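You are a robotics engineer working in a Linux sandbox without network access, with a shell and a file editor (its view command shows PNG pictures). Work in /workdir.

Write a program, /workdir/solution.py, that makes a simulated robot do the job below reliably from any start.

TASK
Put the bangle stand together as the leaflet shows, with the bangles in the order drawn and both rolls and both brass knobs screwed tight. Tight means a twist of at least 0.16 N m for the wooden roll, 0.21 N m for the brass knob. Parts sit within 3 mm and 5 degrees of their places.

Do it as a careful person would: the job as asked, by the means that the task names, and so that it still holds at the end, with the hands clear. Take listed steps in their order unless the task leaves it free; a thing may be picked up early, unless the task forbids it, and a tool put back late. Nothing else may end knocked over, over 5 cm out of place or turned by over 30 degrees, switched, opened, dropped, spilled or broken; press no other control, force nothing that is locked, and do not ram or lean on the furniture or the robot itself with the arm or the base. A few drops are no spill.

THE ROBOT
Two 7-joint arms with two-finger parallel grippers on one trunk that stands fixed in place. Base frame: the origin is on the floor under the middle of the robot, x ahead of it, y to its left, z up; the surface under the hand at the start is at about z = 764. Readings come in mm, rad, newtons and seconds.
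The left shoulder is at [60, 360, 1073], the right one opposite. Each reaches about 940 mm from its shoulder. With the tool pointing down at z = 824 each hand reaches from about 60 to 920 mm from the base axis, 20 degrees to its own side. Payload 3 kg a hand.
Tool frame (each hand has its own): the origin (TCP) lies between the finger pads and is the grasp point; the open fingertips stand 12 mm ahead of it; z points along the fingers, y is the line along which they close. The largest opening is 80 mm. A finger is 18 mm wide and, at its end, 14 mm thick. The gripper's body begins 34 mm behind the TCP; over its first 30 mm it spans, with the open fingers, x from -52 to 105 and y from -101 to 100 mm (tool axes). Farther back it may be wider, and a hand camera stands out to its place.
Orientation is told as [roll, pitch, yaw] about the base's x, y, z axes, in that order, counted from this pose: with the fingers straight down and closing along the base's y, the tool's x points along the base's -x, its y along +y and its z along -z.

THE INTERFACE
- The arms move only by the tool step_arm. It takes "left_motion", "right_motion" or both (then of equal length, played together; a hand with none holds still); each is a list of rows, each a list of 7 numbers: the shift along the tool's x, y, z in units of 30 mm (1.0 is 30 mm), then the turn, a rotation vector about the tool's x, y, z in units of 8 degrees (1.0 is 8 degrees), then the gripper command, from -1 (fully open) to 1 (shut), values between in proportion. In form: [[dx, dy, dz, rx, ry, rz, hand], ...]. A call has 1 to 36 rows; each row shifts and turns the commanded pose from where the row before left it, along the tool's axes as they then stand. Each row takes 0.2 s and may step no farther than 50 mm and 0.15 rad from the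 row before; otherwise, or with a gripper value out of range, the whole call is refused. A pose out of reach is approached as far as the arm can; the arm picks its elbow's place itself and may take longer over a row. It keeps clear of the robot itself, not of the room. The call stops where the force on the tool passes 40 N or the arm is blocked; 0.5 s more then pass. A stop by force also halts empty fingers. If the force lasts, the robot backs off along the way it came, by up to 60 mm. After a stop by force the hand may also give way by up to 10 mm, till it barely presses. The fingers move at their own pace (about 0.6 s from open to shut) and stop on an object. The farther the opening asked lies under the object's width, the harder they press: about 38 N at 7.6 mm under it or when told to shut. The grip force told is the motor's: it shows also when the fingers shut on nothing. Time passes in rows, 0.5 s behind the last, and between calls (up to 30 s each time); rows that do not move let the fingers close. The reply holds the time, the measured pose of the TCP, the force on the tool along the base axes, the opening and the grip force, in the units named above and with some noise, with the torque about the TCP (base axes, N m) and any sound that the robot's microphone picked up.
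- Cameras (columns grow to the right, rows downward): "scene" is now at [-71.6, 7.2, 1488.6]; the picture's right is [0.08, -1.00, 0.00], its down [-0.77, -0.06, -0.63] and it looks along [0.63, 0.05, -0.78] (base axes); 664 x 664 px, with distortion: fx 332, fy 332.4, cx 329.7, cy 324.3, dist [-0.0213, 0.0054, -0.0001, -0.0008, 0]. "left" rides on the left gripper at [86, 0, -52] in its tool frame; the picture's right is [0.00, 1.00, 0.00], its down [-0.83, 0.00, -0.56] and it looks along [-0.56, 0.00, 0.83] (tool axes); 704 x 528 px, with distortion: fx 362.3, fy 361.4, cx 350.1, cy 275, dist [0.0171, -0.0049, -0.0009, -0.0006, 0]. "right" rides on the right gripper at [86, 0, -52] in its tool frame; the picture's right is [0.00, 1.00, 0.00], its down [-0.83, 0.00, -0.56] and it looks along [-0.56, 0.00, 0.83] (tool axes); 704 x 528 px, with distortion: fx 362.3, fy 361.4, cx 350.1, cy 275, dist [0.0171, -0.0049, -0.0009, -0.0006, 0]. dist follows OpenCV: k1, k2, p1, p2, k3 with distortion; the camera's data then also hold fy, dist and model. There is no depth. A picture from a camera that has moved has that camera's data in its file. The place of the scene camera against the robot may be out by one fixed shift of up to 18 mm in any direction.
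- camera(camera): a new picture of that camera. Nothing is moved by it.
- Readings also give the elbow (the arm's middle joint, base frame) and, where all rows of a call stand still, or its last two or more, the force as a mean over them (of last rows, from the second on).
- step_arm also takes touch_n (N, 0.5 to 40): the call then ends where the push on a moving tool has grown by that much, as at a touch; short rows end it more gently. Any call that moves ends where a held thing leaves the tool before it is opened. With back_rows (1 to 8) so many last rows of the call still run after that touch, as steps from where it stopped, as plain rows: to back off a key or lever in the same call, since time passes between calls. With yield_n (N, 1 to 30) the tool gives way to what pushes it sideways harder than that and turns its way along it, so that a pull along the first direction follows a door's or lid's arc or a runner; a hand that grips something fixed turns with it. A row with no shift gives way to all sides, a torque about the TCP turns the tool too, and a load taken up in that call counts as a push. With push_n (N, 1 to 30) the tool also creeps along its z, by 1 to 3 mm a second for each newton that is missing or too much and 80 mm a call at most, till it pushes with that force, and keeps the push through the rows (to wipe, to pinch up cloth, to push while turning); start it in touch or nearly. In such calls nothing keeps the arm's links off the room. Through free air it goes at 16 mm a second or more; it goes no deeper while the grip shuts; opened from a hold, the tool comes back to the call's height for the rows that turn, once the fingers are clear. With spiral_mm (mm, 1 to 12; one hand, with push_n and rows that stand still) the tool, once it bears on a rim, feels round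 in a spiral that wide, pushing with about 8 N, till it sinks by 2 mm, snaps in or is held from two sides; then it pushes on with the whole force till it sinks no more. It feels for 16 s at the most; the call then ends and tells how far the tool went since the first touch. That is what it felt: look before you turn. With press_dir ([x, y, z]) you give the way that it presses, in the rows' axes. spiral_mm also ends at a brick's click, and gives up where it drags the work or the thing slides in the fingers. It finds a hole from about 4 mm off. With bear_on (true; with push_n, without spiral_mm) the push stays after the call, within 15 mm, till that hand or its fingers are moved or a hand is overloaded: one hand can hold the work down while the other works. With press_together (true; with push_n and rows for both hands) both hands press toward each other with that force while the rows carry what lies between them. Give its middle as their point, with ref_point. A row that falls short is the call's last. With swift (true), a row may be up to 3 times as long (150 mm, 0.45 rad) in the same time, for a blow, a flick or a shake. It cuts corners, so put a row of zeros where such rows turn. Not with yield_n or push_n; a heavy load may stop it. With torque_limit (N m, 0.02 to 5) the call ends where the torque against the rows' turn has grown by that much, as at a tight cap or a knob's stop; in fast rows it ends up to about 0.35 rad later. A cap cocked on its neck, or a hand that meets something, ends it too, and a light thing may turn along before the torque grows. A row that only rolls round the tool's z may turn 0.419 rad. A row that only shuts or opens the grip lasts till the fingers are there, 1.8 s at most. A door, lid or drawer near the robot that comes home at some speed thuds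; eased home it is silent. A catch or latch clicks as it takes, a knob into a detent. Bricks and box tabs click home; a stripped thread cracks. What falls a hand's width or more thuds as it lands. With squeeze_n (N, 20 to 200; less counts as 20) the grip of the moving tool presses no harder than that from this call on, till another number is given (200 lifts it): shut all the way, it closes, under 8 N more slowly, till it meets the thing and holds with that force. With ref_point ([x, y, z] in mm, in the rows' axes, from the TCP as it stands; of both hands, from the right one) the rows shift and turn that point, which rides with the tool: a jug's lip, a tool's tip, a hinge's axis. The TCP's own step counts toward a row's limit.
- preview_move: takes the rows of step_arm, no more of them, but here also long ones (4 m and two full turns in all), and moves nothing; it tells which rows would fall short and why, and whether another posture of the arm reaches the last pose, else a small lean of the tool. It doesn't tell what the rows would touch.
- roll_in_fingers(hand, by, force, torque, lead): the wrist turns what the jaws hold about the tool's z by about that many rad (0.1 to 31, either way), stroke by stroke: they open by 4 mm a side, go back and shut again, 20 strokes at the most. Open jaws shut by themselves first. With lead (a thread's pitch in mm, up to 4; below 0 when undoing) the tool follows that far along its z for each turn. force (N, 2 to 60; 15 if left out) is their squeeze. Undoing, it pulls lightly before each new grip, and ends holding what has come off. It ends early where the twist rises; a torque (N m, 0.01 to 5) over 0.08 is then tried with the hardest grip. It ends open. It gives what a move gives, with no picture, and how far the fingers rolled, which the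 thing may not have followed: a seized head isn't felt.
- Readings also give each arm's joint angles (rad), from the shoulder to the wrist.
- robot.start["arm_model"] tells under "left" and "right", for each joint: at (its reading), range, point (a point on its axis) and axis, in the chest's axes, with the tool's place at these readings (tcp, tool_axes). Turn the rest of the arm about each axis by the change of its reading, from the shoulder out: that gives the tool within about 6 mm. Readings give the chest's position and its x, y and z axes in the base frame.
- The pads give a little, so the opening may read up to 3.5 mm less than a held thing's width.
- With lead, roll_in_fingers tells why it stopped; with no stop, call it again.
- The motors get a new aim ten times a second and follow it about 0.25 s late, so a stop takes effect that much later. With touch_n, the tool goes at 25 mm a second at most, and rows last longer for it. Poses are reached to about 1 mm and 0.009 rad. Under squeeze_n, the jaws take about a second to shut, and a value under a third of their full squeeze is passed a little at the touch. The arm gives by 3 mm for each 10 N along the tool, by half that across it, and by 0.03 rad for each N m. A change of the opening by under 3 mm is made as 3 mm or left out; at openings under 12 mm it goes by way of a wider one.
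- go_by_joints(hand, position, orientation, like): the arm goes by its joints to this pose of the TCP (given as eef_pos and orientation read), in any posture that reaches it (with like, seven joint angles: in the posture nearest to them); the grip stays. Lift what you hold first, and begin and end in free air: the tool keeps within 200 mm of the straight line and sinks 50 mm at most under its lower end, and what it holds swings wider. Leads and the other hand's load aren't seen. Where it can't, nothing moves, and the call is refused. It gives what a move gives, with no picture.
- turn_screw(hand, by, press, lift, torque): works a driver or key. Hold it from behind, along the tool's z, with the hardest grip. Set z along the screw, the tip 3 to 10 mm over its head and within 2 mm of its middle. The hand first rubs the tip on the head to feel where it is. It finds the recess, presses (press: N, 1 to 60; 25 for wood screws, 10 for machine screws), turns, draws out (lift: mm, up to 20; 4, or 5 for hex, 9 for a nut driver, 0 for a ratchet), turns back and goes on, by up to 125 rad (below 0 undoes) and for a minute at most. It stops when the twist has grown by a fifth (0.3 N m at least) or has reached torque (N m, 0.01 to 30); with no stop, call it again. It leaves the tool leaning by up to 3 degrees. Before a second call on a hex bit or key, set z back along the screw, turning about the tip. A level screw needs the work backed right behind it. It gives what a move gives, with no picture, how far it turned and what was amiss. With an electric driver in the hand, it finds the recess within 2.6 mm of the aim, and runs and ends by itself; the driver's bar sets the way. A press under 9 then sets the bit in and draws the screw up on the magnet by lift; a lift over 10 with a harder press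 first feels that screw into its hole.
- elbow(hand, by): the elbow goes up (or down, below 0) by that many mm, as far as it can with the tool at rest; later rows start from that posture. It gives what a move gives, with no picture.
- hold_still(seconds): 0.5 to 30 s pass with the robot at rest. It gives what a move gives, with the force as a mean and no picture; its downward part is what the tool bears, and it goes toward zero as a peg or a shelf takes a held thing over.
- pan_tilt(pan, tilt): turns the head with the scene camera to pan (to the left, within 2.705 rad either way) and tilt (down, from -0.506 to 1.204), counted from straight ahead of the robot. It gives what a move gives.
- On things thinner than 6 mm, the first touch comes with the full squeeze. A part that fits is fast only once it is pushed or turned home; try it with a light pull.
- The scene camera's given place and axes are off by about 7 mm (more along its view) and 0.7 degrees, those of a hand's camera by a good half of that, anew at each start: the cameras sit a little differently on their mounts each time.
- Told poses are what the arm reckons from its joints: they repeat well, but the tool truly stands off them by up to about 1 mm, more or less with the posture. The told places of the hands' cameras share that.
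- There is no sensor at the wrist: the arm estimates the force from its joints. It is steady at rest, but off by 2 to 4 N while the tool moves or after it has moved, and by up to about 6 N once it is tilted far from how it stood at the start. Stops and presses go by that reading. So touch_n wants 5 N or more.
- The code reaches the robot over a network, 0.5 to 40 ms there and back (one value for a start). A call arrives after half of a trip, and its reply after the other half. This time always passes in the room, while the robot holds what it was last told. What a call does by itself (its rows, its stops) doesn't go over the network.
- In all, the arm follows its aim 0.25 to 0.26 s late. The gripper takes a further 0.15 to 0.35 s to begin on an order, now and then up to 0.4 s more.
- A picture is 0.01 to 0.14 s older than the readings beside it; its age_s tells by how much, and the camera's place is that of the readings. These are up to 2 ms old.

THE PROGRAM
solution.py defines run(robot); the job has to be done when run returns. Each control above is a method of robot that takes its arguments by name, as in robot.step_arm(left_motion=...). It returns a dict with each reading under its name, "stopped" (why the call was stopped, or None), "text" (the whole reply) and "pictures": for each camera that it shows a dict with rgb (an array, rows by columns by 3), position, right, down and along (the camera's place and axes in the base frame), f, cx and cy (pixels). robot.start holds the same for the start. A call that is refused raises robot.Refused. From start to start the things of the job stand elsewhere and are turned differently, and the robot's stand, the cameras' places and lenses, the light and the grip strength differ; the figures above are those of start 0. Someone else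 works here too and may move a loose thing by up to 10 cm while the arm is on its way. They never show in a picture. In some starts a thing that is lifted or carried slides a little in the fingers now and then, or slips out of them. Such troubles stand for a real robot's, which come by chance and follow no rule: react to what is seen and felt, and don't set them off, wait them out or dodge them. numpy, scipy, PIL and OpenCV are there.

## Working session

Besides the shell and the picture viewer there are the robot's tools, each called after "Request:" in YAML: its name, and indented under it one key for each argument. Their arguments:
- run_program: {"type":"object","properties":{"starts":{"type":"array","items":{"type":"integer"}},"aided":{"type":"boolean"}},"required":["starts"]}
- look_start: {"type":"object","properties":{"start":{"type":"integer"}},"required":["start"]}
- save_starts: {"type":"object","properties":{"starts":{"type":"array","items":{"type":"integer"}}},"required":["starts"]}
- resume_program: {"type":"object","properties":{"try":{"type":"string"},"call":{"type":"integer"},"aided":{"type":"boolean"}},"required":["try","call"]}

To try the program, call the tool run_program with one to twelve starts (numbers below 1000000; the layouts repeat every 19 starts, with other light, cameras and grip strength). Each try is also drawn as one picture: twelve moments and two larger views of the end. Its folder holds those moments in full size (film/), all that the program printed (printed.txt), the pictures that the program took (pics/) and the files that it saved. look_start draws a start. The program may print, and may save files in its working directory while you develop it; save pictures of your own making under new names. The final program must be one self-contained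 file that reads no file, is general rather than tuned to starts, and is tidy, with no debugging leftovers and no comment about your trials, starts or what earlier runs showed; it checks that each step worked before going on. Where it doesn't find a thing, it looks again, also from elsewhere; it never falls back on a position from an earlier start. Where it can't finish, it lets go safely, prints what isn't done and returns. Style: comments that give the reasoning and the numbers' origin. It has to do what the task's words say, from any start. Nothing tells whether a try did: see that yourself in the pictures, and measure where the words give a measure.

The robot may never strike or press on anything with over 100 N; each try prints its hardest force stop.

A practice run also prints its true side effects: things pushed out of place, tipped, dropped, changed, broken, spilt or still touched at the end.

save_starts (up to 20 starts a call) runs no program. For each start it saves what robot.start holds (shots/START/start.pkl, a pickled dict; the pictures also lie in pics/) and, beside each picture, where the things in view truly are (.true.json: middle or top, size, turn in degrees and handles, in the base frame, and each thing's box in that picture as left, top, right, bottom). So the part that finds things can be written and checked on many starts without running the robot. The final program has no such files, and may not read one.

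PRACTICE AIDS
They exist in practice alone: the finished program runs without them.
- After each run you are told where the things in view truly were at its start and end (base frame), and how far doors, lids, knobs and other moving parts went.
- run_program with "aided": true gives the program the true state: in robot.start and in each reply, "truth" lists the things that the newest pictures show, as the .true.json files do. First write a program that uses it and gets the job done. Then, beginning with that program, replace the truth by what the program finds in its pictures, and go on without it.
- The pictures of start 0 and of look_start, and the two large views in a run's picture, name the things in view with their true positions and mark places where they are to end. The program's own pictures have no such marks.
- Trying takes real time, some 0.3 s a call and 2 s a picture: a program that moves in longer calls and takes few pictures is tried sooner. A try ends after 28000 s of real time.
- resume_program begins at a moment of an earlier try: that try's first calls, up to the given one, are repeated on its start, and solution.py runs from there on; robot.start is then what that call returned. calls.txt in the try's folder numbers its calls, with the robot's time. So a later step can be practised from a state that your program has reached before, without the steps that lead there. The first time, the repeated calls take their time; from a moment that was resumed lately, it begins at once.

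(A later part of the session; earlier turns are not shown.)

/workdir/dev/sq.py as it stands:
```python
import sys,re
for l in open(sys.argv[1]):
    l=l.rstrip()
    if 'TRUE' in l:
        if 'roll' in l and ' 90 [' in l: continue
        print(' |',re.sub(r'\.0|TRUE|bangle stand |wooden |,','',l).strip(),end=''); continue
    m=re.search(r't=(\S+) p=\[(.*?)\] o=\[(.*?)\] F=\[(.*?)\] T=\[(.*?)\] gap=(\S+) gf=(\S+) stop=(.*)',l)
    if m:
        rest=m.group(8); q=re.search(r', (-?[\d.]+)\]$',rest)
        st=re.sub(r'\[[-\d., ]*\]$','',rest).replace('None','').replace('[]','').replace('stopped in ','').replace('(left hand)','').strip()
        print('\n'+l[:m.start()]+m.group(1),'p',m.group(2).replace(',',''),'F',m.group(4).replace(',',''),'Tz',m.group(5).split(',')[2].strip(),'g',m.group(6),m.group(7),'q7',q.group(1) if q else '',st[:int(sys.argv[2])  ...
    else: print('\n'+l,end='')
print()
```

Request:
run_program:
  starts: [18,37,56,75]
  aided: true

```text
start 18: the program ran to its end; ended at 230 s after 49 calls; force stops 0; side effects: none; picture: runs/007_start18/film.png
truly, at the start (base frame, mm): bangle stand base middle [545.0, 20.0, 789.0], turned -90.0 degrees; top bar middle [696.0, -12.0, 779.0], turned 60.0 degrees; red bangle middle [560.0, -160.0, 780.0], turned -90.0 degrees; yellow bangle middle [470.0, 295.0, 780.0], turned -90.0 degrees; green bangle middle [500.0, -295.0, 780.0], turned 144.0 degrees; blue bangle middle [560.0, 200.0, 780.0], turned -90.0 degrees; white bangle middle [404.0, -294.0, 779.0], turned -24.0 degrees; purple bangle middle [565.0, 295.0, 780.0], turned -90.0 degrees; wooden roll middle [655.0, 185.0, 817.0], turned -90.0 degrees; wooden roll middle [718.0, -194.0, 794.0], turned -46.0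 degrees; brass knob middle [655.0, 270.0, 783.0], turned -90.0 degrees; brass knob middle [655.0, -230.0, 783.0], turned -90.0 degrees; bangle stand kit board middle [580.0, 20.0, 768.0], turned -90.0 degrees; bangle stand leaflet middle [897.0, 130.0, 897.0], turned -84.0 degrees; rubber mallet middle [660.0, -450.0, 793.0], turned 6.0 degrees
truly, at the end (base frame, mm): bangle stand base middle [596.0, 110.0, 789.0], turned 31.0 degrees; top bar middle [702.0, -17.0, 779.0], turned 56.0 degrees; red bangle middle [560.0, -160.0, 780.0], turned -90.0 degrees; yellow bangle middle [470.0, 295.0, 780.0], turned -90.0 degrees; green bangle middle [500.0, -295.0, 780.0], turned 144.0 degrees; blue bangle middle [700.0, 206.0, 780.0], turned -51.0 degrees; white bangle middle [403.0, -294.0, 778.0], turned -24.0 degrees; purple bangle middle [565.0, 295.0, 780.0], turned -90.0 degrees; wooden roll middle [546.0, 80.0, 838.0], turned 41.0 degrees; wooden roll middle [709.0, -200.0, 794.0], turned -135.0 degrees; brass knob middle [655.0, 270.0, 783.0], turned -90.0 degrees; brass knob middle [655.0, -230.0, 783.0], turned -90.0 degrees; bangle stand kit board middle [580.0, 20.0, 768.0], turned -90.0 degrees; bangle stand leaflet middle [897.0, 130.0, 897.0], turned -84.0 degrees; rubber mallet middle [660.0, -450.0, 793.0], turned 6.0 degrees

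start 37: the program crashed; ended at 13 s after 11 calls; force stops 0; side effects: bs roll0 is still touched; picture: runs/007_start37/film.png
truly, at the start (base frame, mm): bangle stand base middle [545.0, 20.0, 789.0], turned -90.0 degrees; top bar middle [696.0, -12.0, 779.0], turned 60.0 degrees; red bangle middle [560.0, -160.0, 780.0], turned -90.0 degrees; yellow bangle middle [470.0, 295.0, 780.0], turned -90.0 degrees; green bangle middle [500.0, -295.0, 780.0], turned 144.0 degrees; blue bangle middle [560.0, 200.0, 780.0], turned -90.0 degrees; white bangle middle [404.0, -294.0, 779.0], turned -24.0 degrees; purple bangle middle [565.0, 295.0, 780.0], turned -90.0 degrees; wooden roll middle [655.0, 185.0, 817.0], turned -90.0 degrees; wooden roll middle [718.0, -194.0, 794.0], turned -46.0 degrees; brass knob middle [655.0, 270.0, 783.0], turned -90.0 degrees; brass knob middle [655.0, -230.0, 783.0], turned -90.0 degrees; rubber mallet middle [660.0, -450.0, 793.0], turned 6.0 degrees; bangle stand kit board middle [580.0, 20.0, 768.0], turned -90.0 degrees; right tool box catch middle [638.0, -627.0, 896.0], turned to 0.0 degrees (shut 0.0, open 100.0); bangle stand leaflet middle [897.0, 130.0, 897.0], turned -84.0 degrees
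truly, at the end (base frame, mm): bangle stand base middle [545.0, 20.0, 789.0], turned -90.0 degrees; top bar middle [696.0, -12.0, 779.0], turned 60.0 degrees; red bangle middle [560.0, -160.0, 780.0], turned -90.0 degrees; yellow bangle middle [470.0, 295.0, 780.0], turned -90.0 degrees; green bangle middle [500.0, -295.0, 780.0], turned 144.0 degrees; blue bangle middle [560.0, 200.0, 780.0], turned -90.0 degrees; white bangle middle [404.0, -294.0, 779.0], turned -24.0 degrees; purple bangle middle [565.0, 295.0, 780.0], turned -90.0 degrees; wooden roll middle [544.0, 85.0, 849.0], turned -90.0 degrees; wooden roll middle [710.0, -202.0, 794.0], turned -135.0 degrees; brass knob middle [655.0, 270.0, 783.0], turned -90.0 degrees; brass knob middle [655.0, -230.0, 783.0], turned -90.0 degrees; bangle stand kit board middle [580.0, 20.0, 768.0], turned -90.0 degrees; rubber mallet middle [660.0, -450.0, 793.0], turned 6.0 degrees; bangle stand leaflet middle [897.0, 130.0, 897.0], turned -84.0 degrees; right tool box catch middle [638.0, -627.0, 896.0], turned to 0.0 degrees (shut 0.0, open 100.0)
truly, parts that move: right tool box catch turns from 0 (shut) to 100 (open) degrees: 0 at the start, 0 to 0 on the way, 0 at the end
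Traceback (most recent call last):
  File "solution.py", line 78, in run
    roll=np.array([t for t in things(r,'wooden roll') if t['tilt']==0][0]['centre'])
                  ~~~~~~~~~~~~~~~~~~~~~~~~~~~~~~~~~~~~~~~~~~~~~~~~~~~~^^^
IndexError: list index out of range

start 56: the program ran to its end; ended at 231 s after 227 calls; force stops 3, the hardest at 40 N; side effects: none; picture: runs/007_start56/film.png
truly, at the start (base frame, mm): bangle stand base middle [545.0, 20.0, 789.0], turned -90.0 degrees; top bar middle [696.0, -12.0, 779.0], turned 60.0 degrees; red bangle middle [560.0, -160.0, 780.0], turned -90.0 degrees; yellow bangle middle [470.0, 295.0, 780.0], turned -90.0 degrees; green bangle middle [500.0, -295.0, 780.0], turned 144.0 degrees; blue bangle middle [560.0, 200.0, 780.0], turned -90.0 degrees; white bangle middle [404.0, -294.0, 779.0], turned -24.0 degrees; purple bangle middle [565.0, 295.0, 780.0], turned -90.0 degrees; wooden roll middle [655.0, 185.0, 817.0], turned -90.0 degrees; wooden roll middle [718.0, -194.0, 794.0], turned -46.0 degrees; brass knob middle [655.0, 270.0, 783.0], turned -90.0 degrees; brass knob middle [655.0, -230.0, 783.0], turned -90.0 degrees; rubber mallet middle [660.0, -450.0, 793.0], turned 6.0 degrees; right tool box catch middle [638.0, -627.0, 896.0], turned to 0.0 degrees (shut 0.0, open 100.0); bangle stand kit board middle [580.0, 20.0, 768.0], turned -90.0 degrees; bangle stand leaflet middle [897.0, 130.0, 897.0], turned -84.0 degrees
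truly, at the end (base frame, mm): bangle stand base middle [545.0, 20.0, 789.0], turned -90.0 degrees; top bar middle [696.0, -12.0, 779.0], turned 60.0 degrees; red bangle middle [560.0, -160.0, 780.0], turned -90.0 degrees; yellow bangle middle [490.0, 200.0, 780.0], turned -99.0 degrees; green bangle middle [500.0, -295.0, 780.0], turned 144.0 degrees; blue bangle middle [560.0, 200.0, 780.0], turned -90.0 degrees; white bangle middle [404.0, -294.0, 779.0], turned -24.0 degrees; purple bangle middle [565.0, 295.0, 780.0], turned -90.0 degrees; wooden roll middle [655.0, 185.0, 817.0], turned -90.0 degrees; wooden roll middle [710.0, -201.0, 794.0], turned -135.0 degrees; brass knob middle [655.0, 270.0, 783.0], turned -90.0 degrees; brass knob middle [655.0, -230.0, 783.0], turned -90.0 degrees; bangle stand kit board middle [580.0, 20.0, 768.0], turned -90.0 degrees; right tool box catch middle [638.0, -627.0, 896.0], turned to 0.0 degrees (shut 0.0, open 100.0); yellow t-shirt middle [376.0, -628.0, 775.0], its own corners (two of the hem, then the upper outer ends) [[486.0, -600.0, 777.0], [485.0, -675.0, 772.0], [406.0, -694.0, 773.0], [406.0, -564.0, 775.0]], the middle of its top edge [488.0, -623.0, 773.0], 29% lying open; rubber mallet middle [660.0, -450.0, 793.0], turned 6.0 degrees
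truly, parts that move: right tool box catch turns from 0 (shut) to 100 (open) degrees: 0 at the start, 0 to 0 on the way, 0 at the end

start 75: the program ran to its end; ended at 224 s after 227 calls; force stops 0; side effects: none; picture: runs/007_start75/film.png
truly, at the start (base frame, mm): bangle stand base middle [545.0, 20.0, 789.0], turned -90.0 degrees; top bar middle [696.0, -12.0, 779.0], turned 60.0 degrees; red bangle middle [560.0, -160.0, 780.0], turned -90.0 degrees; yellow bangle middle [470.0, 295.0, 780.0], turned -90.0 degrees; green bangle middle [500.0, -295.0, 780.0], turned 144.0 degrees; blue bangle middle [560.0, 200.0, 780.0], turned -90.0 degrees; white bangle middle [404.0, -294.0, 779.0], turned -24.0 degrees; purple bangle middle [565.0, 295.0, 780.0], turned -90.0 degrees; wooden roll middle [655.0, 185.0, 817.0], turned -90.0 degrees; wooden roll middle [718.0, -193.0, 794.0], turned -46.0 degrees; brass knob middle [655.0, 270.0, 783.0], turned -90.0 degrees; brass knob middle [655.0, -230.0, 783.0], turned -90.0 degrees; bangle stand kit board middle [580.0, 20.0, 768.0], turned -90.0 degrees; rubber mallet middle [660.0, -450.0, 793.0], turned 6.0 degrees; right tool box catch middle [638.0, -627.0, 896.0], turned to 0.0 degrees (shut 0.0, open 100.0); bangle stand leaflet middle [897.0, 130.0, 897.0], turned -84.0 degrees
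truly, at the end (base frame, mm): bangle stand base middle [545.0, 20.0, 789.0], turned -90.0 degrees; top bar middle [696.0, -12.0, 779.0], turned 60.0 degrees; red bangle middle [560.0, -160.0, 780.0], turned -90.0 degrees; yellow bangle middle [490.0, 200.0, 780.0], turned -83.0 degrees; green bangle middle [500.0, -295.0, 780.0], turned 144.0 degrees; blue bangle middle [560.0, 200.0, 780.0], turned -90.0 degrees; white bangle middle [404.0, -294.0, 779.0], turned -24.0 degrees; purple bangle middle [565.0, 275.0, 780.0], turned -71.0 degrees; wooden roll middle [655.0, 185.0, 817.0], turned -90.0 degrees; wooden roll middle [710.0, -201.0, 794.0], turned -135.0 degrees; brass knob middle [655.0, 270.0, 783.0], turned -90.0 degrees; brass knob middle [655.0, -230.0, 783.0], turned -90.0 degrees; bangle stand kit board middle [580.0, 20.0, 768.0], turned -90.0 degrees; right tool box catch middle [638.0, -627.0, 896.0], turned to 0.0 degrees (shut 0.0, open 100.0); yellow t-shirt middle [377.0, -627.0, 775.0], its own corners (two of the hem, then the upper outer ends) [[486.0, -600.0, 777.0], [485.0, -675.0, 772.0], [406.0, -694.0, 773.0], [406.0, -564.0, 775.0]], the middle of its top edge [488.0, -623.0, 773.0], 29% lying open; rubber mallet middle [660.0, -450.0, 793.0], turned 6.0 degrees
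truly, parts that move: right tool box catch turns from 0 (shut) to 100 (open) degrees: 0 at the start, 0 to 0 on the way, 0 at the end
```

```bash
cd /workdir/runs; python3 ../dev/sq.py 007_start18/log.txt 300 | sed 's/\[773 805\]//'; python3 ../dev/sq.py 007_start37/log.txt 30 | sed 's/\[773 805\]//' | tail -40; for s in 56 75; do grep -v pic 007_start$s/log.txt | cut -c1-70 | awk '{print $1,$2,$3,$7,$8,$9,$10}' | sort | tr '\n' ';'; echo; done
```

```text
VAR 0
4.7 10.7 p 544.6 79.1 863.6 F 0.4 1.9 -2.1 Tz 0.16 g 41.2 29.5 q7 0.585 row 5 : the force on the tool changed by as much as was asked; the commanded pose now lies on the row's line, as far along as the tool got
5.6 12.0 p 545.1 79.6 858.9 F -0.8 1.1 8.9 Tz 0.12 g 41.2 28.3 q7 0.59 
9.2 13.6 p 545.1 79.6 858.9 F 1.6 0.9 1.1 Tz 0.11 g 54.1 0.1 q7 0.592  | base [545 22 789] -90 0  | roll [545 80 843] -90 0 [798 887]
4.3 21.3 p 518.5 -125.4 894.8 F -1.0 2.5 0.8 Tz -0.01 g 0.0 18.0 q7 -0.555 
16.3 27.8 p 544.3 80.9 852.0 F 0.8 2.4 0.5 Tz -0.02 g 42.0 17.4 q7 -3.049  | base [544 23 789] -90 0  | roll [545 81 842] -31 0 [797 886]
14.2 32.8 p 544.8 81.1 852.2 F -0.3 2.1 4.4 Tz -0.01 g 54.0 0.0 q7 1.747 
hold [-1.1, 2.7, -0.3]
13.5 37.8 p 544.4 81.0 851.2 F -1.6 2.4 1.4 Tz -0.01 g 41.7 17.4 q7 -3.058  | base [544 23 789] -91 0  | roll [545 81 841] 119 0 [796 885]
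15.4 43.1 p 545.2 80.3 851.7 F 2.0 1.1 5.5 Tz 0.06 g 53.7 0.1 q7 1.754 
hold [-1.1, 2.5, -0.2]
15.5 48.0 p 544.1 80.2 850.8 F 0.0 2.1 3.7 Tz -0.14 g 41.5 17.7 q7 -3.046  | base [544 23 789] -91 0  | roll [544 81 840] -39 0 [796 885]
14.4 53.1 p 545.2 80.8 851.0 F 1.3 1.3 6.1 Tz -0.04 g 53.5 0.2 q7 1.744 
hold [-1.3, 2.9, -0.1]
18.6 58.1 p 544.2 80.5 850.3 F 0.5 1.4 4.2 Tz 0.04 g 41.2 17.0 q7 -3.054  | base [544 22 789] -91 0  | roll [545 80 840] -178 0 [795 884]
16.4 63.1 p 545.2 80.5 850.9 F 0.7 1.9 7.5 Tz 0.12 g 54.3 0.0 q7 1.735 
hold [-1.5, 2.9, -0.6]
90.1 p 544.3 81.4 849.7 F 0.5 1.6 1.2 Tz -0.08 g 63.9 0.0 q7 -0.693 ['fingers rolled: 6.004', 'strokes: 3'] | base [542 23 789] -92 0  | roll [544 81 839] 67 0 [795 884]
110.4 p 544.5 80.9 848.8 F -1.1 1.2 1.3 Tz -0.03 g 63.6 0.1 q7 -3.367 ['fingers rolled: 6.004', 'strokes: 3'] | base [540 22 789] -93 0  | roll [544 80 838] 88 0 [794 883]
140.4 p 545.3 81.3 848.2 F 0.3 1.4 -0.2 Tz -0.07 g 63.3 0.1 q7 -3.152 ['fingers rolled: 6.004', 'strokes: 3'] | base [539 138 789] 97 0  | roll [545 81 838] 109 0 [793 882]
0.3 162.6 p 545.8 81.0 848.2 F -0.9 0.1 0.6 Tz -0.08 g 62.8 0.1 q7 -2.627 ['fingers rolled: 1.501', 'strokes: 2'] | base [602 93 789] 11 0  | roll [545 82 838] 23 0 [793 882]
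0.5 177.6 p 545.8 80.5 848.1 F 1.4 0.9 -0.1 Tz 0.01 g 63.4 0.1 q7 -3.037 ['fingers rolled: 1.501', 'strokes: 2'] | base [561 25 789] -74 0  | roll [546 81 838] -63 0 [793 882]
0.8 199.8 p 544.7 79.5 848.2 F 1.0 1.6 -0.5 Tz -0.03 g 62.8 0.1 q7 -2.512 ['fingers rolled: 1.501', 'strokes: 2'] | base [492 59 789] -159 0  | roll [546 79 838] -148 0 [793 882]
1.2 214.8 p 545.6 79.6 848.1 F -0.2 2.2 2.0 Tz -0.01 g 63.4 0.0 q7 -2.913 ['fingers rolled: 1.501', 'strokes: 2'] | base [521 132 789] 116 0  | roll [546 80 838] 126 0 [793 882]
2 229.6 p 545.8 79.9 848.3 F 0.0 2.2 1.7 Tz -0.11 g 63.0 0.0 q7 -3.32 ['fingers rolled: 1.501', 'strokes: 2'] | base [596 110 789] 31 0  | roll [546 80 838] 41 0 [793 882]

VAR 1
5.4 9.7 p 545.0 81.0 866.0 F -0.6 -1.4 -0.1 Tz 0.15 g 41.2 30.2 q7 0.588 row 5 : the force on the tool 
4.4 11.0 p 545.8 80.7 865.9 F -2.6 0.4 9.9 Tz 0.12 g 41.2 30.0 q7 0.588 
6.5 12.5 p 545.5 80.8 865.9 F -1.0 -1.2 0.3 Tz 0.12 g 54.2 0.1 q7 0.586  | base [545 20 789] -90 0  | roll [544 85 849] -90 6 [802 895]
1.5 64 19.0 0 [0. 0.] ;1.5 64 19.3 0 [1. 0.] ;1.5 64 19.4 0 [1. 0.] ;1.5 64 19.5 0 [ 2. -1.];1.5 64 19.6 0 [ 4. -1.];1.5 64 19.6 0 [0. 0.] ;1.5 64 19.7 0 [0. 0.] ;1.5 64 19.7 0 [0. 0.] ;1.5 80 17.9 0 [0. 0.] ;1.5 80 19.0 0 [ 1. -1.];1.5 80 19.4 0 [0. 0.] ;1.5 80 19.4 0 [0. 0.] ;1.5 80 19.5 0 [7. 0.] ;1.5 80 19.6 0 [0. 1.] ;1.5 80 19.9 0 [0. 0.] ;1.5 80 19.9 0 [0. 0.] ;2.3 t=75.9 p=[489.3, 0.009, -0.002] F=[0.8, 0.;3.8 t=147.2 p=[496.5, 0.016, -0.003] F=[0.1, -;5.0 t=204.5 p=[488.1, 0.025, -0.005] F=[0.3, 0;7.5 64 18.7 0 [0. 0.] ;7.5 64 18.9 0 [0. 0.] ;7.5 64 19.1 0 [0. 0.] ;7.5 64 19.2 0 [0. 0.] ;7.5 64 19.4 0 [-1. 9.] ;7.5 64 19.5 0 [0. 0.] ;7.5 64 19.5 0 [0. 0.] ;7.5 64 19.7 0 [0. 0.] ;7.5 80 18.8 0 [0. 0.] ;7.5 80 18.9 0 [0. 0.] ;7.5 80 19.0 0 [0. 0.] ;7.5 80 19.0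 0 [0. 0.] ;7.5 80 19.0 0 [0. 0.] ;7.5 80 19.1 0 [7. 0.] ;7.5 80 19.5 0 [0. 1.] ;7.5 80 20.1 0 [0. 0.] ;VAR 2     ;
1.5 64 0.0 0 [0. 0.] ;1.5 64 17.2 0 [0. 0.] ;1.5 64 17.6 0 [0. 0.] ;1.5 64 17.9 0 [0. 0.] ;1.5 64 18.1 0 [0. 0.] ;1.5 64 18.1 0 [0. 0.] ;1.5 64 18.2 0 [0. 0.] ;1.5 64 18.3 0 [0. 1.] ;1.5 80 17.4 0 [0. 0.] ;1.5 80 17.7 0 [0. 0.] ;1.5 80 17.7 0 [1. 0.] ;1.5 80 17.8 0 [0. 0.] ;1.5 80 17.9 0 [0. 0.] ;1.5 80 18.1 0 [0. 0.] ;1.5 80 18.2 0 [0. 0.] ;1.5 80 18.4 0 [0. 0.] ;7.5 64 16.8 0 [0. 0.] ;7.5 64 17.0 0 [0. 0.] ;7.5 64 17.0 0 [0. 0.] ;7.5 64 17.1 0 [0. 0.] ;7.5 64 17.5 0 [0. 0.] ;7.5 64 17.8 0 [0. 0.] ;7.5 64 17.9 0 [0. 1.] ;7.5 64 18.0 0 [0. 0.] ;7.5 80 17.1 0 [ 0. -1.];7.5 80 17.3 0 [0. 0.] ;7.5 80 17.4 0 [0. 0.] ;7.5 80 17.6 0 [0. 0.] ;7.5 80 17.8 0 [0. 1.] ;7.5 80 17.9 0 [0. 0.] ;7.5 80 18.0 0 [0. 0.] ;7.5 80 18.1 0 [0. 0.] ;VAR 3     ;
```

```bash
cd /workdir; ls; cat dev/lib1.py; cat dev/ex6.py
```

```text
dev
pics
runs
shots
solution.py
start0
v
import numpy as np, cv2, pickle, time, os, re
from scipy.spatial.transform import Rotation as Rot
R0=np.diag([-1.,1.,-1.])
LOG=open('log.txt','w')
def log(*a): print(*a,file=LOG,flush=True)
def rot(ax,deg):
    ax=np.array(ax,float) if not isinstance(ax,str) else np.eye(3)['xyz'.index(ax)]
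    return Rot.from_rotvec(ax/np.linalg.norm(ax)*np.radians(deg)).as_matrix()
def down(yaw=0,pitch=0): return rot('z',yaw)@rot('y',pitch)@R0
def brief(r,h):
    extra=[l for l in r['text'].split('\n') if not any(l.startswith(k) for k in ('left_','right_','chest','head','time_s','left joints','right joints','stopped'))]
    return f"t={r['time_s']} p={r[h+'_eef_pos']} o={r[h+'_orientation']} F={r[h+'_wrist_force']} T={r[h+'_torque']} gap={r[h+'_finger_gap']} gf={r[h+'_gripper_force']} stop={str(r['stopped'])[:190]} {extra} {r[h+'_joint angles']}"
def things(r,name): return [t for t in r['truth'] if t['name']==name]
def show(r,*names):
    for t in r.get('truth') or []:
        if any(t['name'].endswith(n) for n in names): log('   TRUE',t['name'],t['centre'],t.get('yaw'),t.get('tilt'),t.get('foot_top_z'),*[(k,v) for k,v in t.items() if k not in('name','centre','yaw','tilt','foot_top_z','size')])
def variant(): return int(re.search(r'start(\d+)',os.getcwd()).group(1))//19%4
class Arm:
    def __init__(s,robot,h):
        s.r=robot; s.h=h; s.last=robot.start; s.g=-1; s.cp,s.cR=s.pose()
    def pose(s):
        return np.array(s.last[s.h+'_eef_pos']),Rot.from_euler('xyz',s.last[s.h+'_orientation']).as_matrix()@R0
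    def q(s): return np.array(s.last[s.h+'_joint angles'])
    def sync(s): s.cp,s.cR=s.pose()
    def rows(s,rs,say=False,**k):
        t=time.time()
        for q in rs:
            s.cp=s.cp+s.cR@np.array(q[:3])*30; s.cR=s.cR@Rot.from_rotvec(np.radians(np.array(q[3:6])*8.)).as_matrix()
        r=s.last=s.r.step_arm(**{s.h+'_motion':[[float(x) for x in q] for q in rs]},**k)
        if r['stopped'] or 'push_n' in k: s.sync()
        if say or r['stopped']: log(round(time.time()-t,1),brief(r,s.h))
        return r
    def move(s,p,R=None,step=45,ang=0.14,**k):
        R=s.cR if R is None else R; p=np.array(p,float)
        rv=Rot.from_matrix(s.cR.T@R).as_rotvec()
        n=int(max(1,np.ceil(np.linalg.norm(p-s.cp)/step),np.ceil(np.linalg.norm(rv)/ang)))
        rs=[[*((s.cR@Rot.from_rotvec(rv*i/n).as_matrix()).T@(p-s.cp)/n/30),*(np.degrees(rv/n)/8),s.g] for i in range(n)]
        while rs:
            r=s.rows(rs[:36],**k); rs=rs[36:]
            if r['stopped']: break
        return r
    def hand(s,gap,n=1,**k):
        s.g=1-gap/40
        return s.rows([[0,0,0,0,0,0,s.g]]*n,**k)
    def still(s,n=2,**k): return s.rows([[0,0,0,0,0,0,s.g]]*n,**k)
    def turn(s,a,per=0.41,**k):
        n=int(np.ceil(abs(a)/per)); return s.rows([[0,0,0,0,0,np.degrees(a/n)/8,s.g]]*n,**k)
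    def pic(s,name=None):
        r=s.r.camera(camera=s.h)
        if name: pickle.dump(dict(pic=r['pictures'][s.h],truth=r.get('truth'),last={k:v for k,v in s.last.items() if k!='pictures'}),open(name+'.pkl','wb'))
        return r
def run(robot):
    L=Arm(robot,'left'); Rr=Arm(robot,'right'); var=variant(); log('VAR',var)
    base=np.array(things(robot.start,'bangle stand base')[0]['centre'])
    if var>=2:
        Rr.move([450,-400,1000],down())
        c=np.array(things(robot.start,'yellow bangle')[0]['centre'])
        L.move([*c[:2],850],down()); L.pic()
        tg=np.array([490.,200])
        for i in range(32):
            deep=[1.5,7.5][i%2]; opn=[64,80][(i//2)%2]
            L.hand(76); L.move([*c[:2],785+deep])
            if var==2: L.hand(0,squeeze_n=20)
            else: L.hand(58,2)
            L.move([*tg,785+deep+(44-deep)]); r=L.still(); t0=things(r,'yellow bangle')
            if not t0: t0=things(L.pic(),'yellow bangle')
            gf=r['left_gripper_force']
            r=L.hand(opn); t1=things(r,'yellow bangle')
            if not t1 or t1[0]['centre'][2]>785: t1=things(L.pic(),'yellow bangle'); log('pic')
            c=np.array(t1[0]['centre']); log(deep,opn,gf,t0[0]['centre'],t0[0]['tilt'],c[:2]-t0[0]['centre'][:2])
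            L.move([*c[:2],L.cp[2]])
        return
    roll=np.array([t for t in things(robot.start,'wooden roll') if t['tilt']==0][0]['centre'])
    L.move([*roll[:2],920],down()); L.hand(70); L.move([*roll[:2],834],step=20); L.hand(0,squeeze_n=30); L.move([*roll[:2],900])
    st=base[:2]+[0,60]
    L.move([*st,900]); L.move([*st,869]); L.move([*st,850],step=2,touch_n=5); L.still(4,push_n=10,say=True)
    L.hand(54,say=True); L.sync(); r=L.pic(); show(r,'roll','base')
    roll=np.array([t for t in things(r,'wooden roll') if t['tilt']==0][0]['centre'])
    L.move([*roll[:2],856])
    hp=base[:2]+[-25,-98]; RH=down(90,30)
    Rr.g=1; Rr.move([*hp,900]+np.array([0,-40,0]),RH); Rr.move([*hp,815]); Rr.move([*hp,795],step=3,touch_n=5); Rr.still(3,push_n=15,bear_on=True,say=True)
    robot.camera(camera='scene')
    def tr(): 
        r=L.last
        show(r,'roll','base')
    L.turn(-np.radians(70)); L.pic()
    for i in range(4):
        L.hand(0,squeeze_n=20); L.turn(5.3,say=True); tr(); L.hand(54); L.move(L.cp-[0,0,1.05]); L.turn(-5.3,say=True); log('hold',L.last['right_wrist_force'])
    if var==0:
        for i in range(3):
            r=L.last=robot.roll_in_fingers(hand='left',by=6,force=15,torque=0.3,lead=1.25); log(brief(r,'left')); tr()
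            if r['stopped']: break
        for tq in (0.3,0.5,0.8,1.2,2):
            r=L.last=robot.roll_in_fingers(hand='left',by=1.5,force=15,torque=tq,lead=1.25); log(tq,brief(r,'left')); tr()
    else:
        L.hand(0,squeeze_n=200)
        for i in range(14):
            L.turn(0.2,0.1,say=True); tr()
        for i in range(24):
            L.turn(0.1,0.1,say=True); tr()
        L.hand(54,say=True); tr()
    L.pic(); robot.camera(camera='scene')
```

View /workdir/start0/pics/000_scene.png

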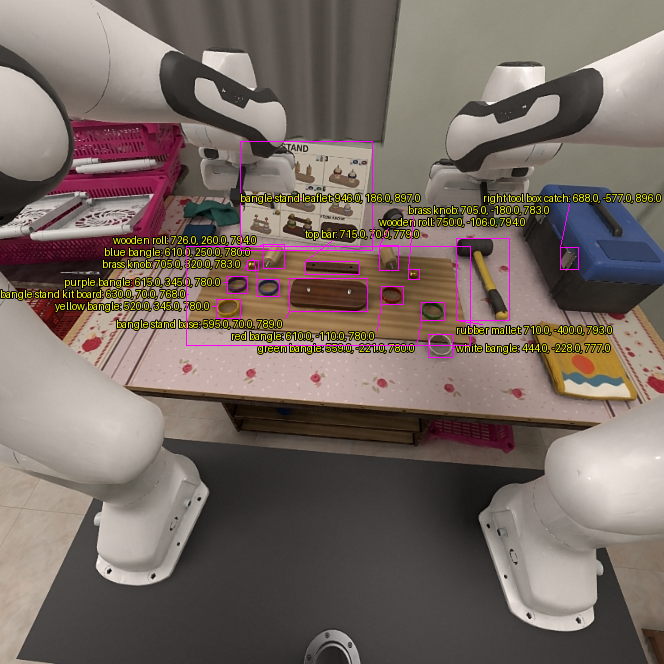

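```bash
cd /workdir; ls runs runs/007*; head -c 5000 runs/007_start18/log.txt; echo; head -40 runs/007_start18/calls.txt | cut -c1-250
```

```text
runs:
002_start0
003_start18
004_start1
004_start10
004_start11
004_start15
004_start2
004_start3
004_start4
004_start5
004_start6
004_start7
004_start8
004_start9
005_start8
006_start18
006_start37
006_start56
006_start75
007_start18
007_start37
007_start56
007_start75

runs/007_start18:
calls.txt
film
film.png
log.txt
pics
printed.txt
solution.py

runs/007_start37:
calls.txt
film
film.png
log.txt
pics
printed.txt
solution.py

runs/007_start56:
calls.txt
film
film.png
log.txt
pics
printed.txt
solution.py

runs/007_start75:
calls.txt
film
film.png
log.txt
pics
printed.txt
solution.py
VAR 0
4.7 t=10.7 p=[544.6, 79.1, 863.6] o=[0.002, 0.002, -0.001] F=[0.4, 1.9, -2.1] T=[-0.15, 0.01, 0.16] gap=41.2 gf=29.5 stop=stopped in row 5 (left hand): the force on the tool changed by as much as was asked; the commanded pose now lies on the row's line, as far along as the tool got [] [0.379, 0.358, 0.145, 2.185, -0.089, 0.606, 0.585]
5.6 t=12.0 p=[545.1, 79.6, 858.9] o=[0.004, 0.0, -0.002] F=[-0.8, 1.1, 8.9] T=[0.2, 0.24, 0.12] gap=41.2 gf=28.3 stop=None [] [0.382, 0.37, 0.14, 2.183, -0.096, 0.597, 0.59]
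9.2 t=13.6 p=[545.1, 79.6, 858.9] o=[0.005, 0.0, -0.002] F=[1.6, 0.9, 1.1] T=[0.03, 0.17, 0.11] gap=54.1 gf=0.1 stop=None [] [0.382, 0.368, 0.14, 2.183, -0.096, 0.597, 0.592]
   TRUE bangle stand base [545.0, 22.0, 789.0] -90.0 0 [773.0, 805.0]
   TRUE wooden roll [545.0, 80.0, 843.0] -90.0 0 [798.0, 887.0]
   TRUE wooden roll [710.0, -201.0, 794.0] -135.0 90 [765.0, 823.0]
4.3 t=21.3 p=[518.5, -125.4, 894.8] o=[-0.017, 0.511, 1.513] F=[-1.0, 2.5, 0.8] T=[-0.21, -0.17, -0.01] gap=0.0 gf=18.0 stop=None [] [0.328, 0.335, 0.281, 2.101, -0.56, 1.114, -0.555]
16.3 t=27.8 p=[544.3, 80.9, 852.0] o=[0.0, 0.0, 2.199] F=[0.8, 2.4, 0.5] T=[-0.03, 0.15, -0.02] gap=42.0 gf=17.4 stop=None [] [-0.412, 0.632, 0.934, 2.142, -0.77, 0.75, -3.049]
   TRUE bangle stand base [544.0, 23.0, 789.0] -90.0 0 [773.0, 805.0]
   TRUE wooden roll [545.0, 81.0, 842.0] -31.0 0 [797.0, 886.0]
   TRUE wooden roll [710.0, -201.0, 794.0] -135.0 90 [765.0, 823.0]
14.2 t=32.8 p=[544.8, 81.1, 852.2] o=[-0.002, 0.002, 1.232] F=[-0.3, 2.1, 4.4] T=[-0.04, -0.11, -0.01] gap=54.0 gf=0.0 stop=None [] [0.531, 0.377, -0.009, 2.19, 0.009, 0.572, 1.747]
hold [-1.1, 2.7, -0.3]
13.5 t=37.8 p=[544.4, 81.0, 851.2] o=[-0.003, 0.002, 2.199] F=[-1.6, 2.4, 1.4] T=[-0.01, -0.11, -0.01] gap=41.7 gf=17.4 stop=None [] [-0.396, 0.62, 0.916, 2.143, -0.757, 0.738, -3.058]
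   TRUE bangle stand base [544.0, 23.0, 789.0] -91.0 0 [773.0, 805.0]
   TRUE wooden roll [545.0, 81.0, 841.0] 119.0 0 [796.0, 885.0]
   TRUE wooden roll [710.0, -201.0, 794.0] -135.0 90 [765.0, 823.0]
15.4 t=43.1 p=[545.2, 80.3, 851.7] o=[-0.005, 0.0, 1.227] F=[2.0, 1.1, 5.5] T=[0.08, 0.09, 0.06] gap=53.7 gf=0.1 stop=None [] [0.513, 0.379, 0.009, 2.19, -0.009, 0.569, 1.754]
hold [-1.1, 2.5, -0.2]
15.5 t=48.0 p=[544.1, 80.2, 850.8] o=[0.0, 0.003, 2.203] F=[0.0, 2.1, 3.7] T=[-0.08, -0.03, -0.14] gap=41.5 gf=17.7 stop=None [] [-0.407, 0.632, 0.929, 2.142, -0.77, 0.744, -3.046]
   TRUE bangle stand base [544.0, 23.0, 789.0] -91.0 0 [773.0, 805.0]
   TRUE wooden roll [544.0, 81.0, 840.0] -39.0 0 [796.0, 885.0]
   TRUE wooden roll [710.0, -201.0, 794.0] -135.0 90 [765.0, 823.0]
14.4 t=53.1 p=[545.2, 80.8, 851.0] o=[-0.002, 0.0, 1.229] F=[1.3, 1.3, 6.1] T=[-0.02, 0.12, -0.04] gap=53.5 gf=0.2 stop=None [] [0.541, 0.38, -0.017, 2.187, 0.01, 0.571, 1.744]
hold [-1.3, 2.9, -0.1]
18.6 t=58.1 p=[544.2, 80.5, 850.3] o=[0.0, 0.0, 2.201] F=[0.5, 1.4, 4.2] T=[0.01, 0.15, 0.04] gap=41.2 gf=17.0 stop=None [] [-0.394, 0.623, 0.915, 2.142, -0.756, 0.74, -3.054]
   TRUE bangle stand base [544.0, 22.0, 789.0] -91.0 0 [773.0, 805.0]
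   TRUE wooden roll [545.0, 80.0, 840.0] -178.0 0 [795.0, 884.0]
   TRUE wooden roll [710.0, -201.0, 794.0] -135.0 90 [765.0, 823.0]
16.4 t=63.1 p=[545.2, 80.5, 850.9] o=[-0.004, 0.0, 1.227] F=[0.7, 1.9, 7.5] T=[0.06, 0.0, 0.12] gap=54.3 gf=0.0 stop=None [] [0.555, 0.38, -0.031, 2.189, 0.023, 0.567, 1.735]
hold [-1.5, 2.9, -0.6]
t=90.1 p=[544.3, 81.4, 849.7] o=[0.002, 0.002, -1.625] F=[0.5, 1.6, 1.2] T=[-0.07, -0.01, -0.08] gap=63.9 gf=0.0 stop=None ['fingers rolled: 6.004', 'strokes: 3'] [-0.251, 0.532, 0.763, 2.159, -0.602, 0.672, -0.693]
   TRUE bangle stand base [542.0, 23.0, 789.0] -92.0 0 [773.0, 805.0]
   TRUE wooden roll [544.0, 81.0, 839.0] 67.0 0 [795.0, 884.0]
   TRUE wooden roll [710.0, -201.0, 794.0] -135.0 90 [765.0, 823.0]
t=110.4 p=[544.5, 80.9, 848.8] o=[0.0, 0.004, 1.798] F=[-1.1, 1.2, 1.3] T=[-0.02, -0.14, -0.03] gap=63.6 gf=0.1 stop=None ['fingers rolled: 6.004', 'strokes: 3'] [-0.513, 0.747, 1.051, 2.124, -0.92, 0.829, -3.367]
   TRUE bangle stand base [540.0, 22.0, 789.0] -93.0 0 [773.0, 805.0]
   TRUE wooden roll [544.0, 80.0, 838.0] 88.0 0 [794.0, 883.0]
   TRUE wooden roll [710.0, -201.0, 794.0] -135.0 90 [765.0, 823.0]
t=140.4 p=[545.3, 81.3, 848.2] o=[-0.002, 0.003, 2.08] F=[0.3, 1.4, -0.2] T=[0.03, 0.05, -0.07] gap=63.3 gf=0.1 stop=None ['fingers rolled: 6.004', 'strokes: 3'] [-0.421, 0.651, 0.941, 2.138, -0.799, 0.752, -3.152]
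   TRUE bangle stand base [539.0, 138.0, 789.0] 97.0 0 [773.0, 805.0]
   TRUE wooden roll [545.0, 81.0, 838.0] 109.0 0 [793.0, 882.0]
   TRUE wooden roll [710.0, -201.0, 794.0] -135.0 90 [765.0, 823.0]
0.3 t=162.6 p=[545.8, 81.0, 848.2] o=[0.002, -0.005, 2.679] F=[-0.9, 0.1, 0.6] T=[0.14, -0.02, -0.08] gap=62.8 gf=0.1 stop=None ['fingers rolled: 1.501', 'strokes: 2'] [-0.33, 0.588, 0.845, 2.142, -0.682, 0.712, -2.627]
   TRUE bangle stand base [602.0, 93.0, 789.0] 11.0 0 [773.0, 805.0]
   TRUE wooden roll [545.0, 82.0, 838.0] 23.0 0 [793.0
1 1.7 s step_arm
2 2.9 s step_arm
3 4.4 s step_arm
4 6.1 s step_arm
5 7.0 s step_arm
6 8.4 s step_arm
7 9.1 s step_arm
8 10.7 s step_arm
9 12.0 s step_arm
10 13.6 s step_arm
11 13.6 s camera
12 14.4 s step_arm
13 17.5 s step_arm
14 18.2 s step_arm
15 20.1 s step_arm
16 21.3 s step_arm
17 21.3 s camera
18 22.5 s step_arm
19 22.6 s camera
20 24.7 s step_arm
21 27.8 s step_arm
22 29.0 s step_arm
23 29.7 s step_arm
24 32.8 s step_arm
25 34.7 s step_arm
26 37.8 s step_arm
27 39.2 s step_arm
28 39.9 s step_arm
29 43.1 s step_arm
30 44.9 s step_arm
31 48.0 s step_arm
32 49.2 s step_arm
33 49.9 s step_arm
34 53.1 s step_arm
35 54.9 s step_arm
36 58.1 s step_arm
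37 59.2 s step_arm
38 60.0 s step_arm
39 63.1 s step_arm
40 90.1 s roll_in_fingers
```

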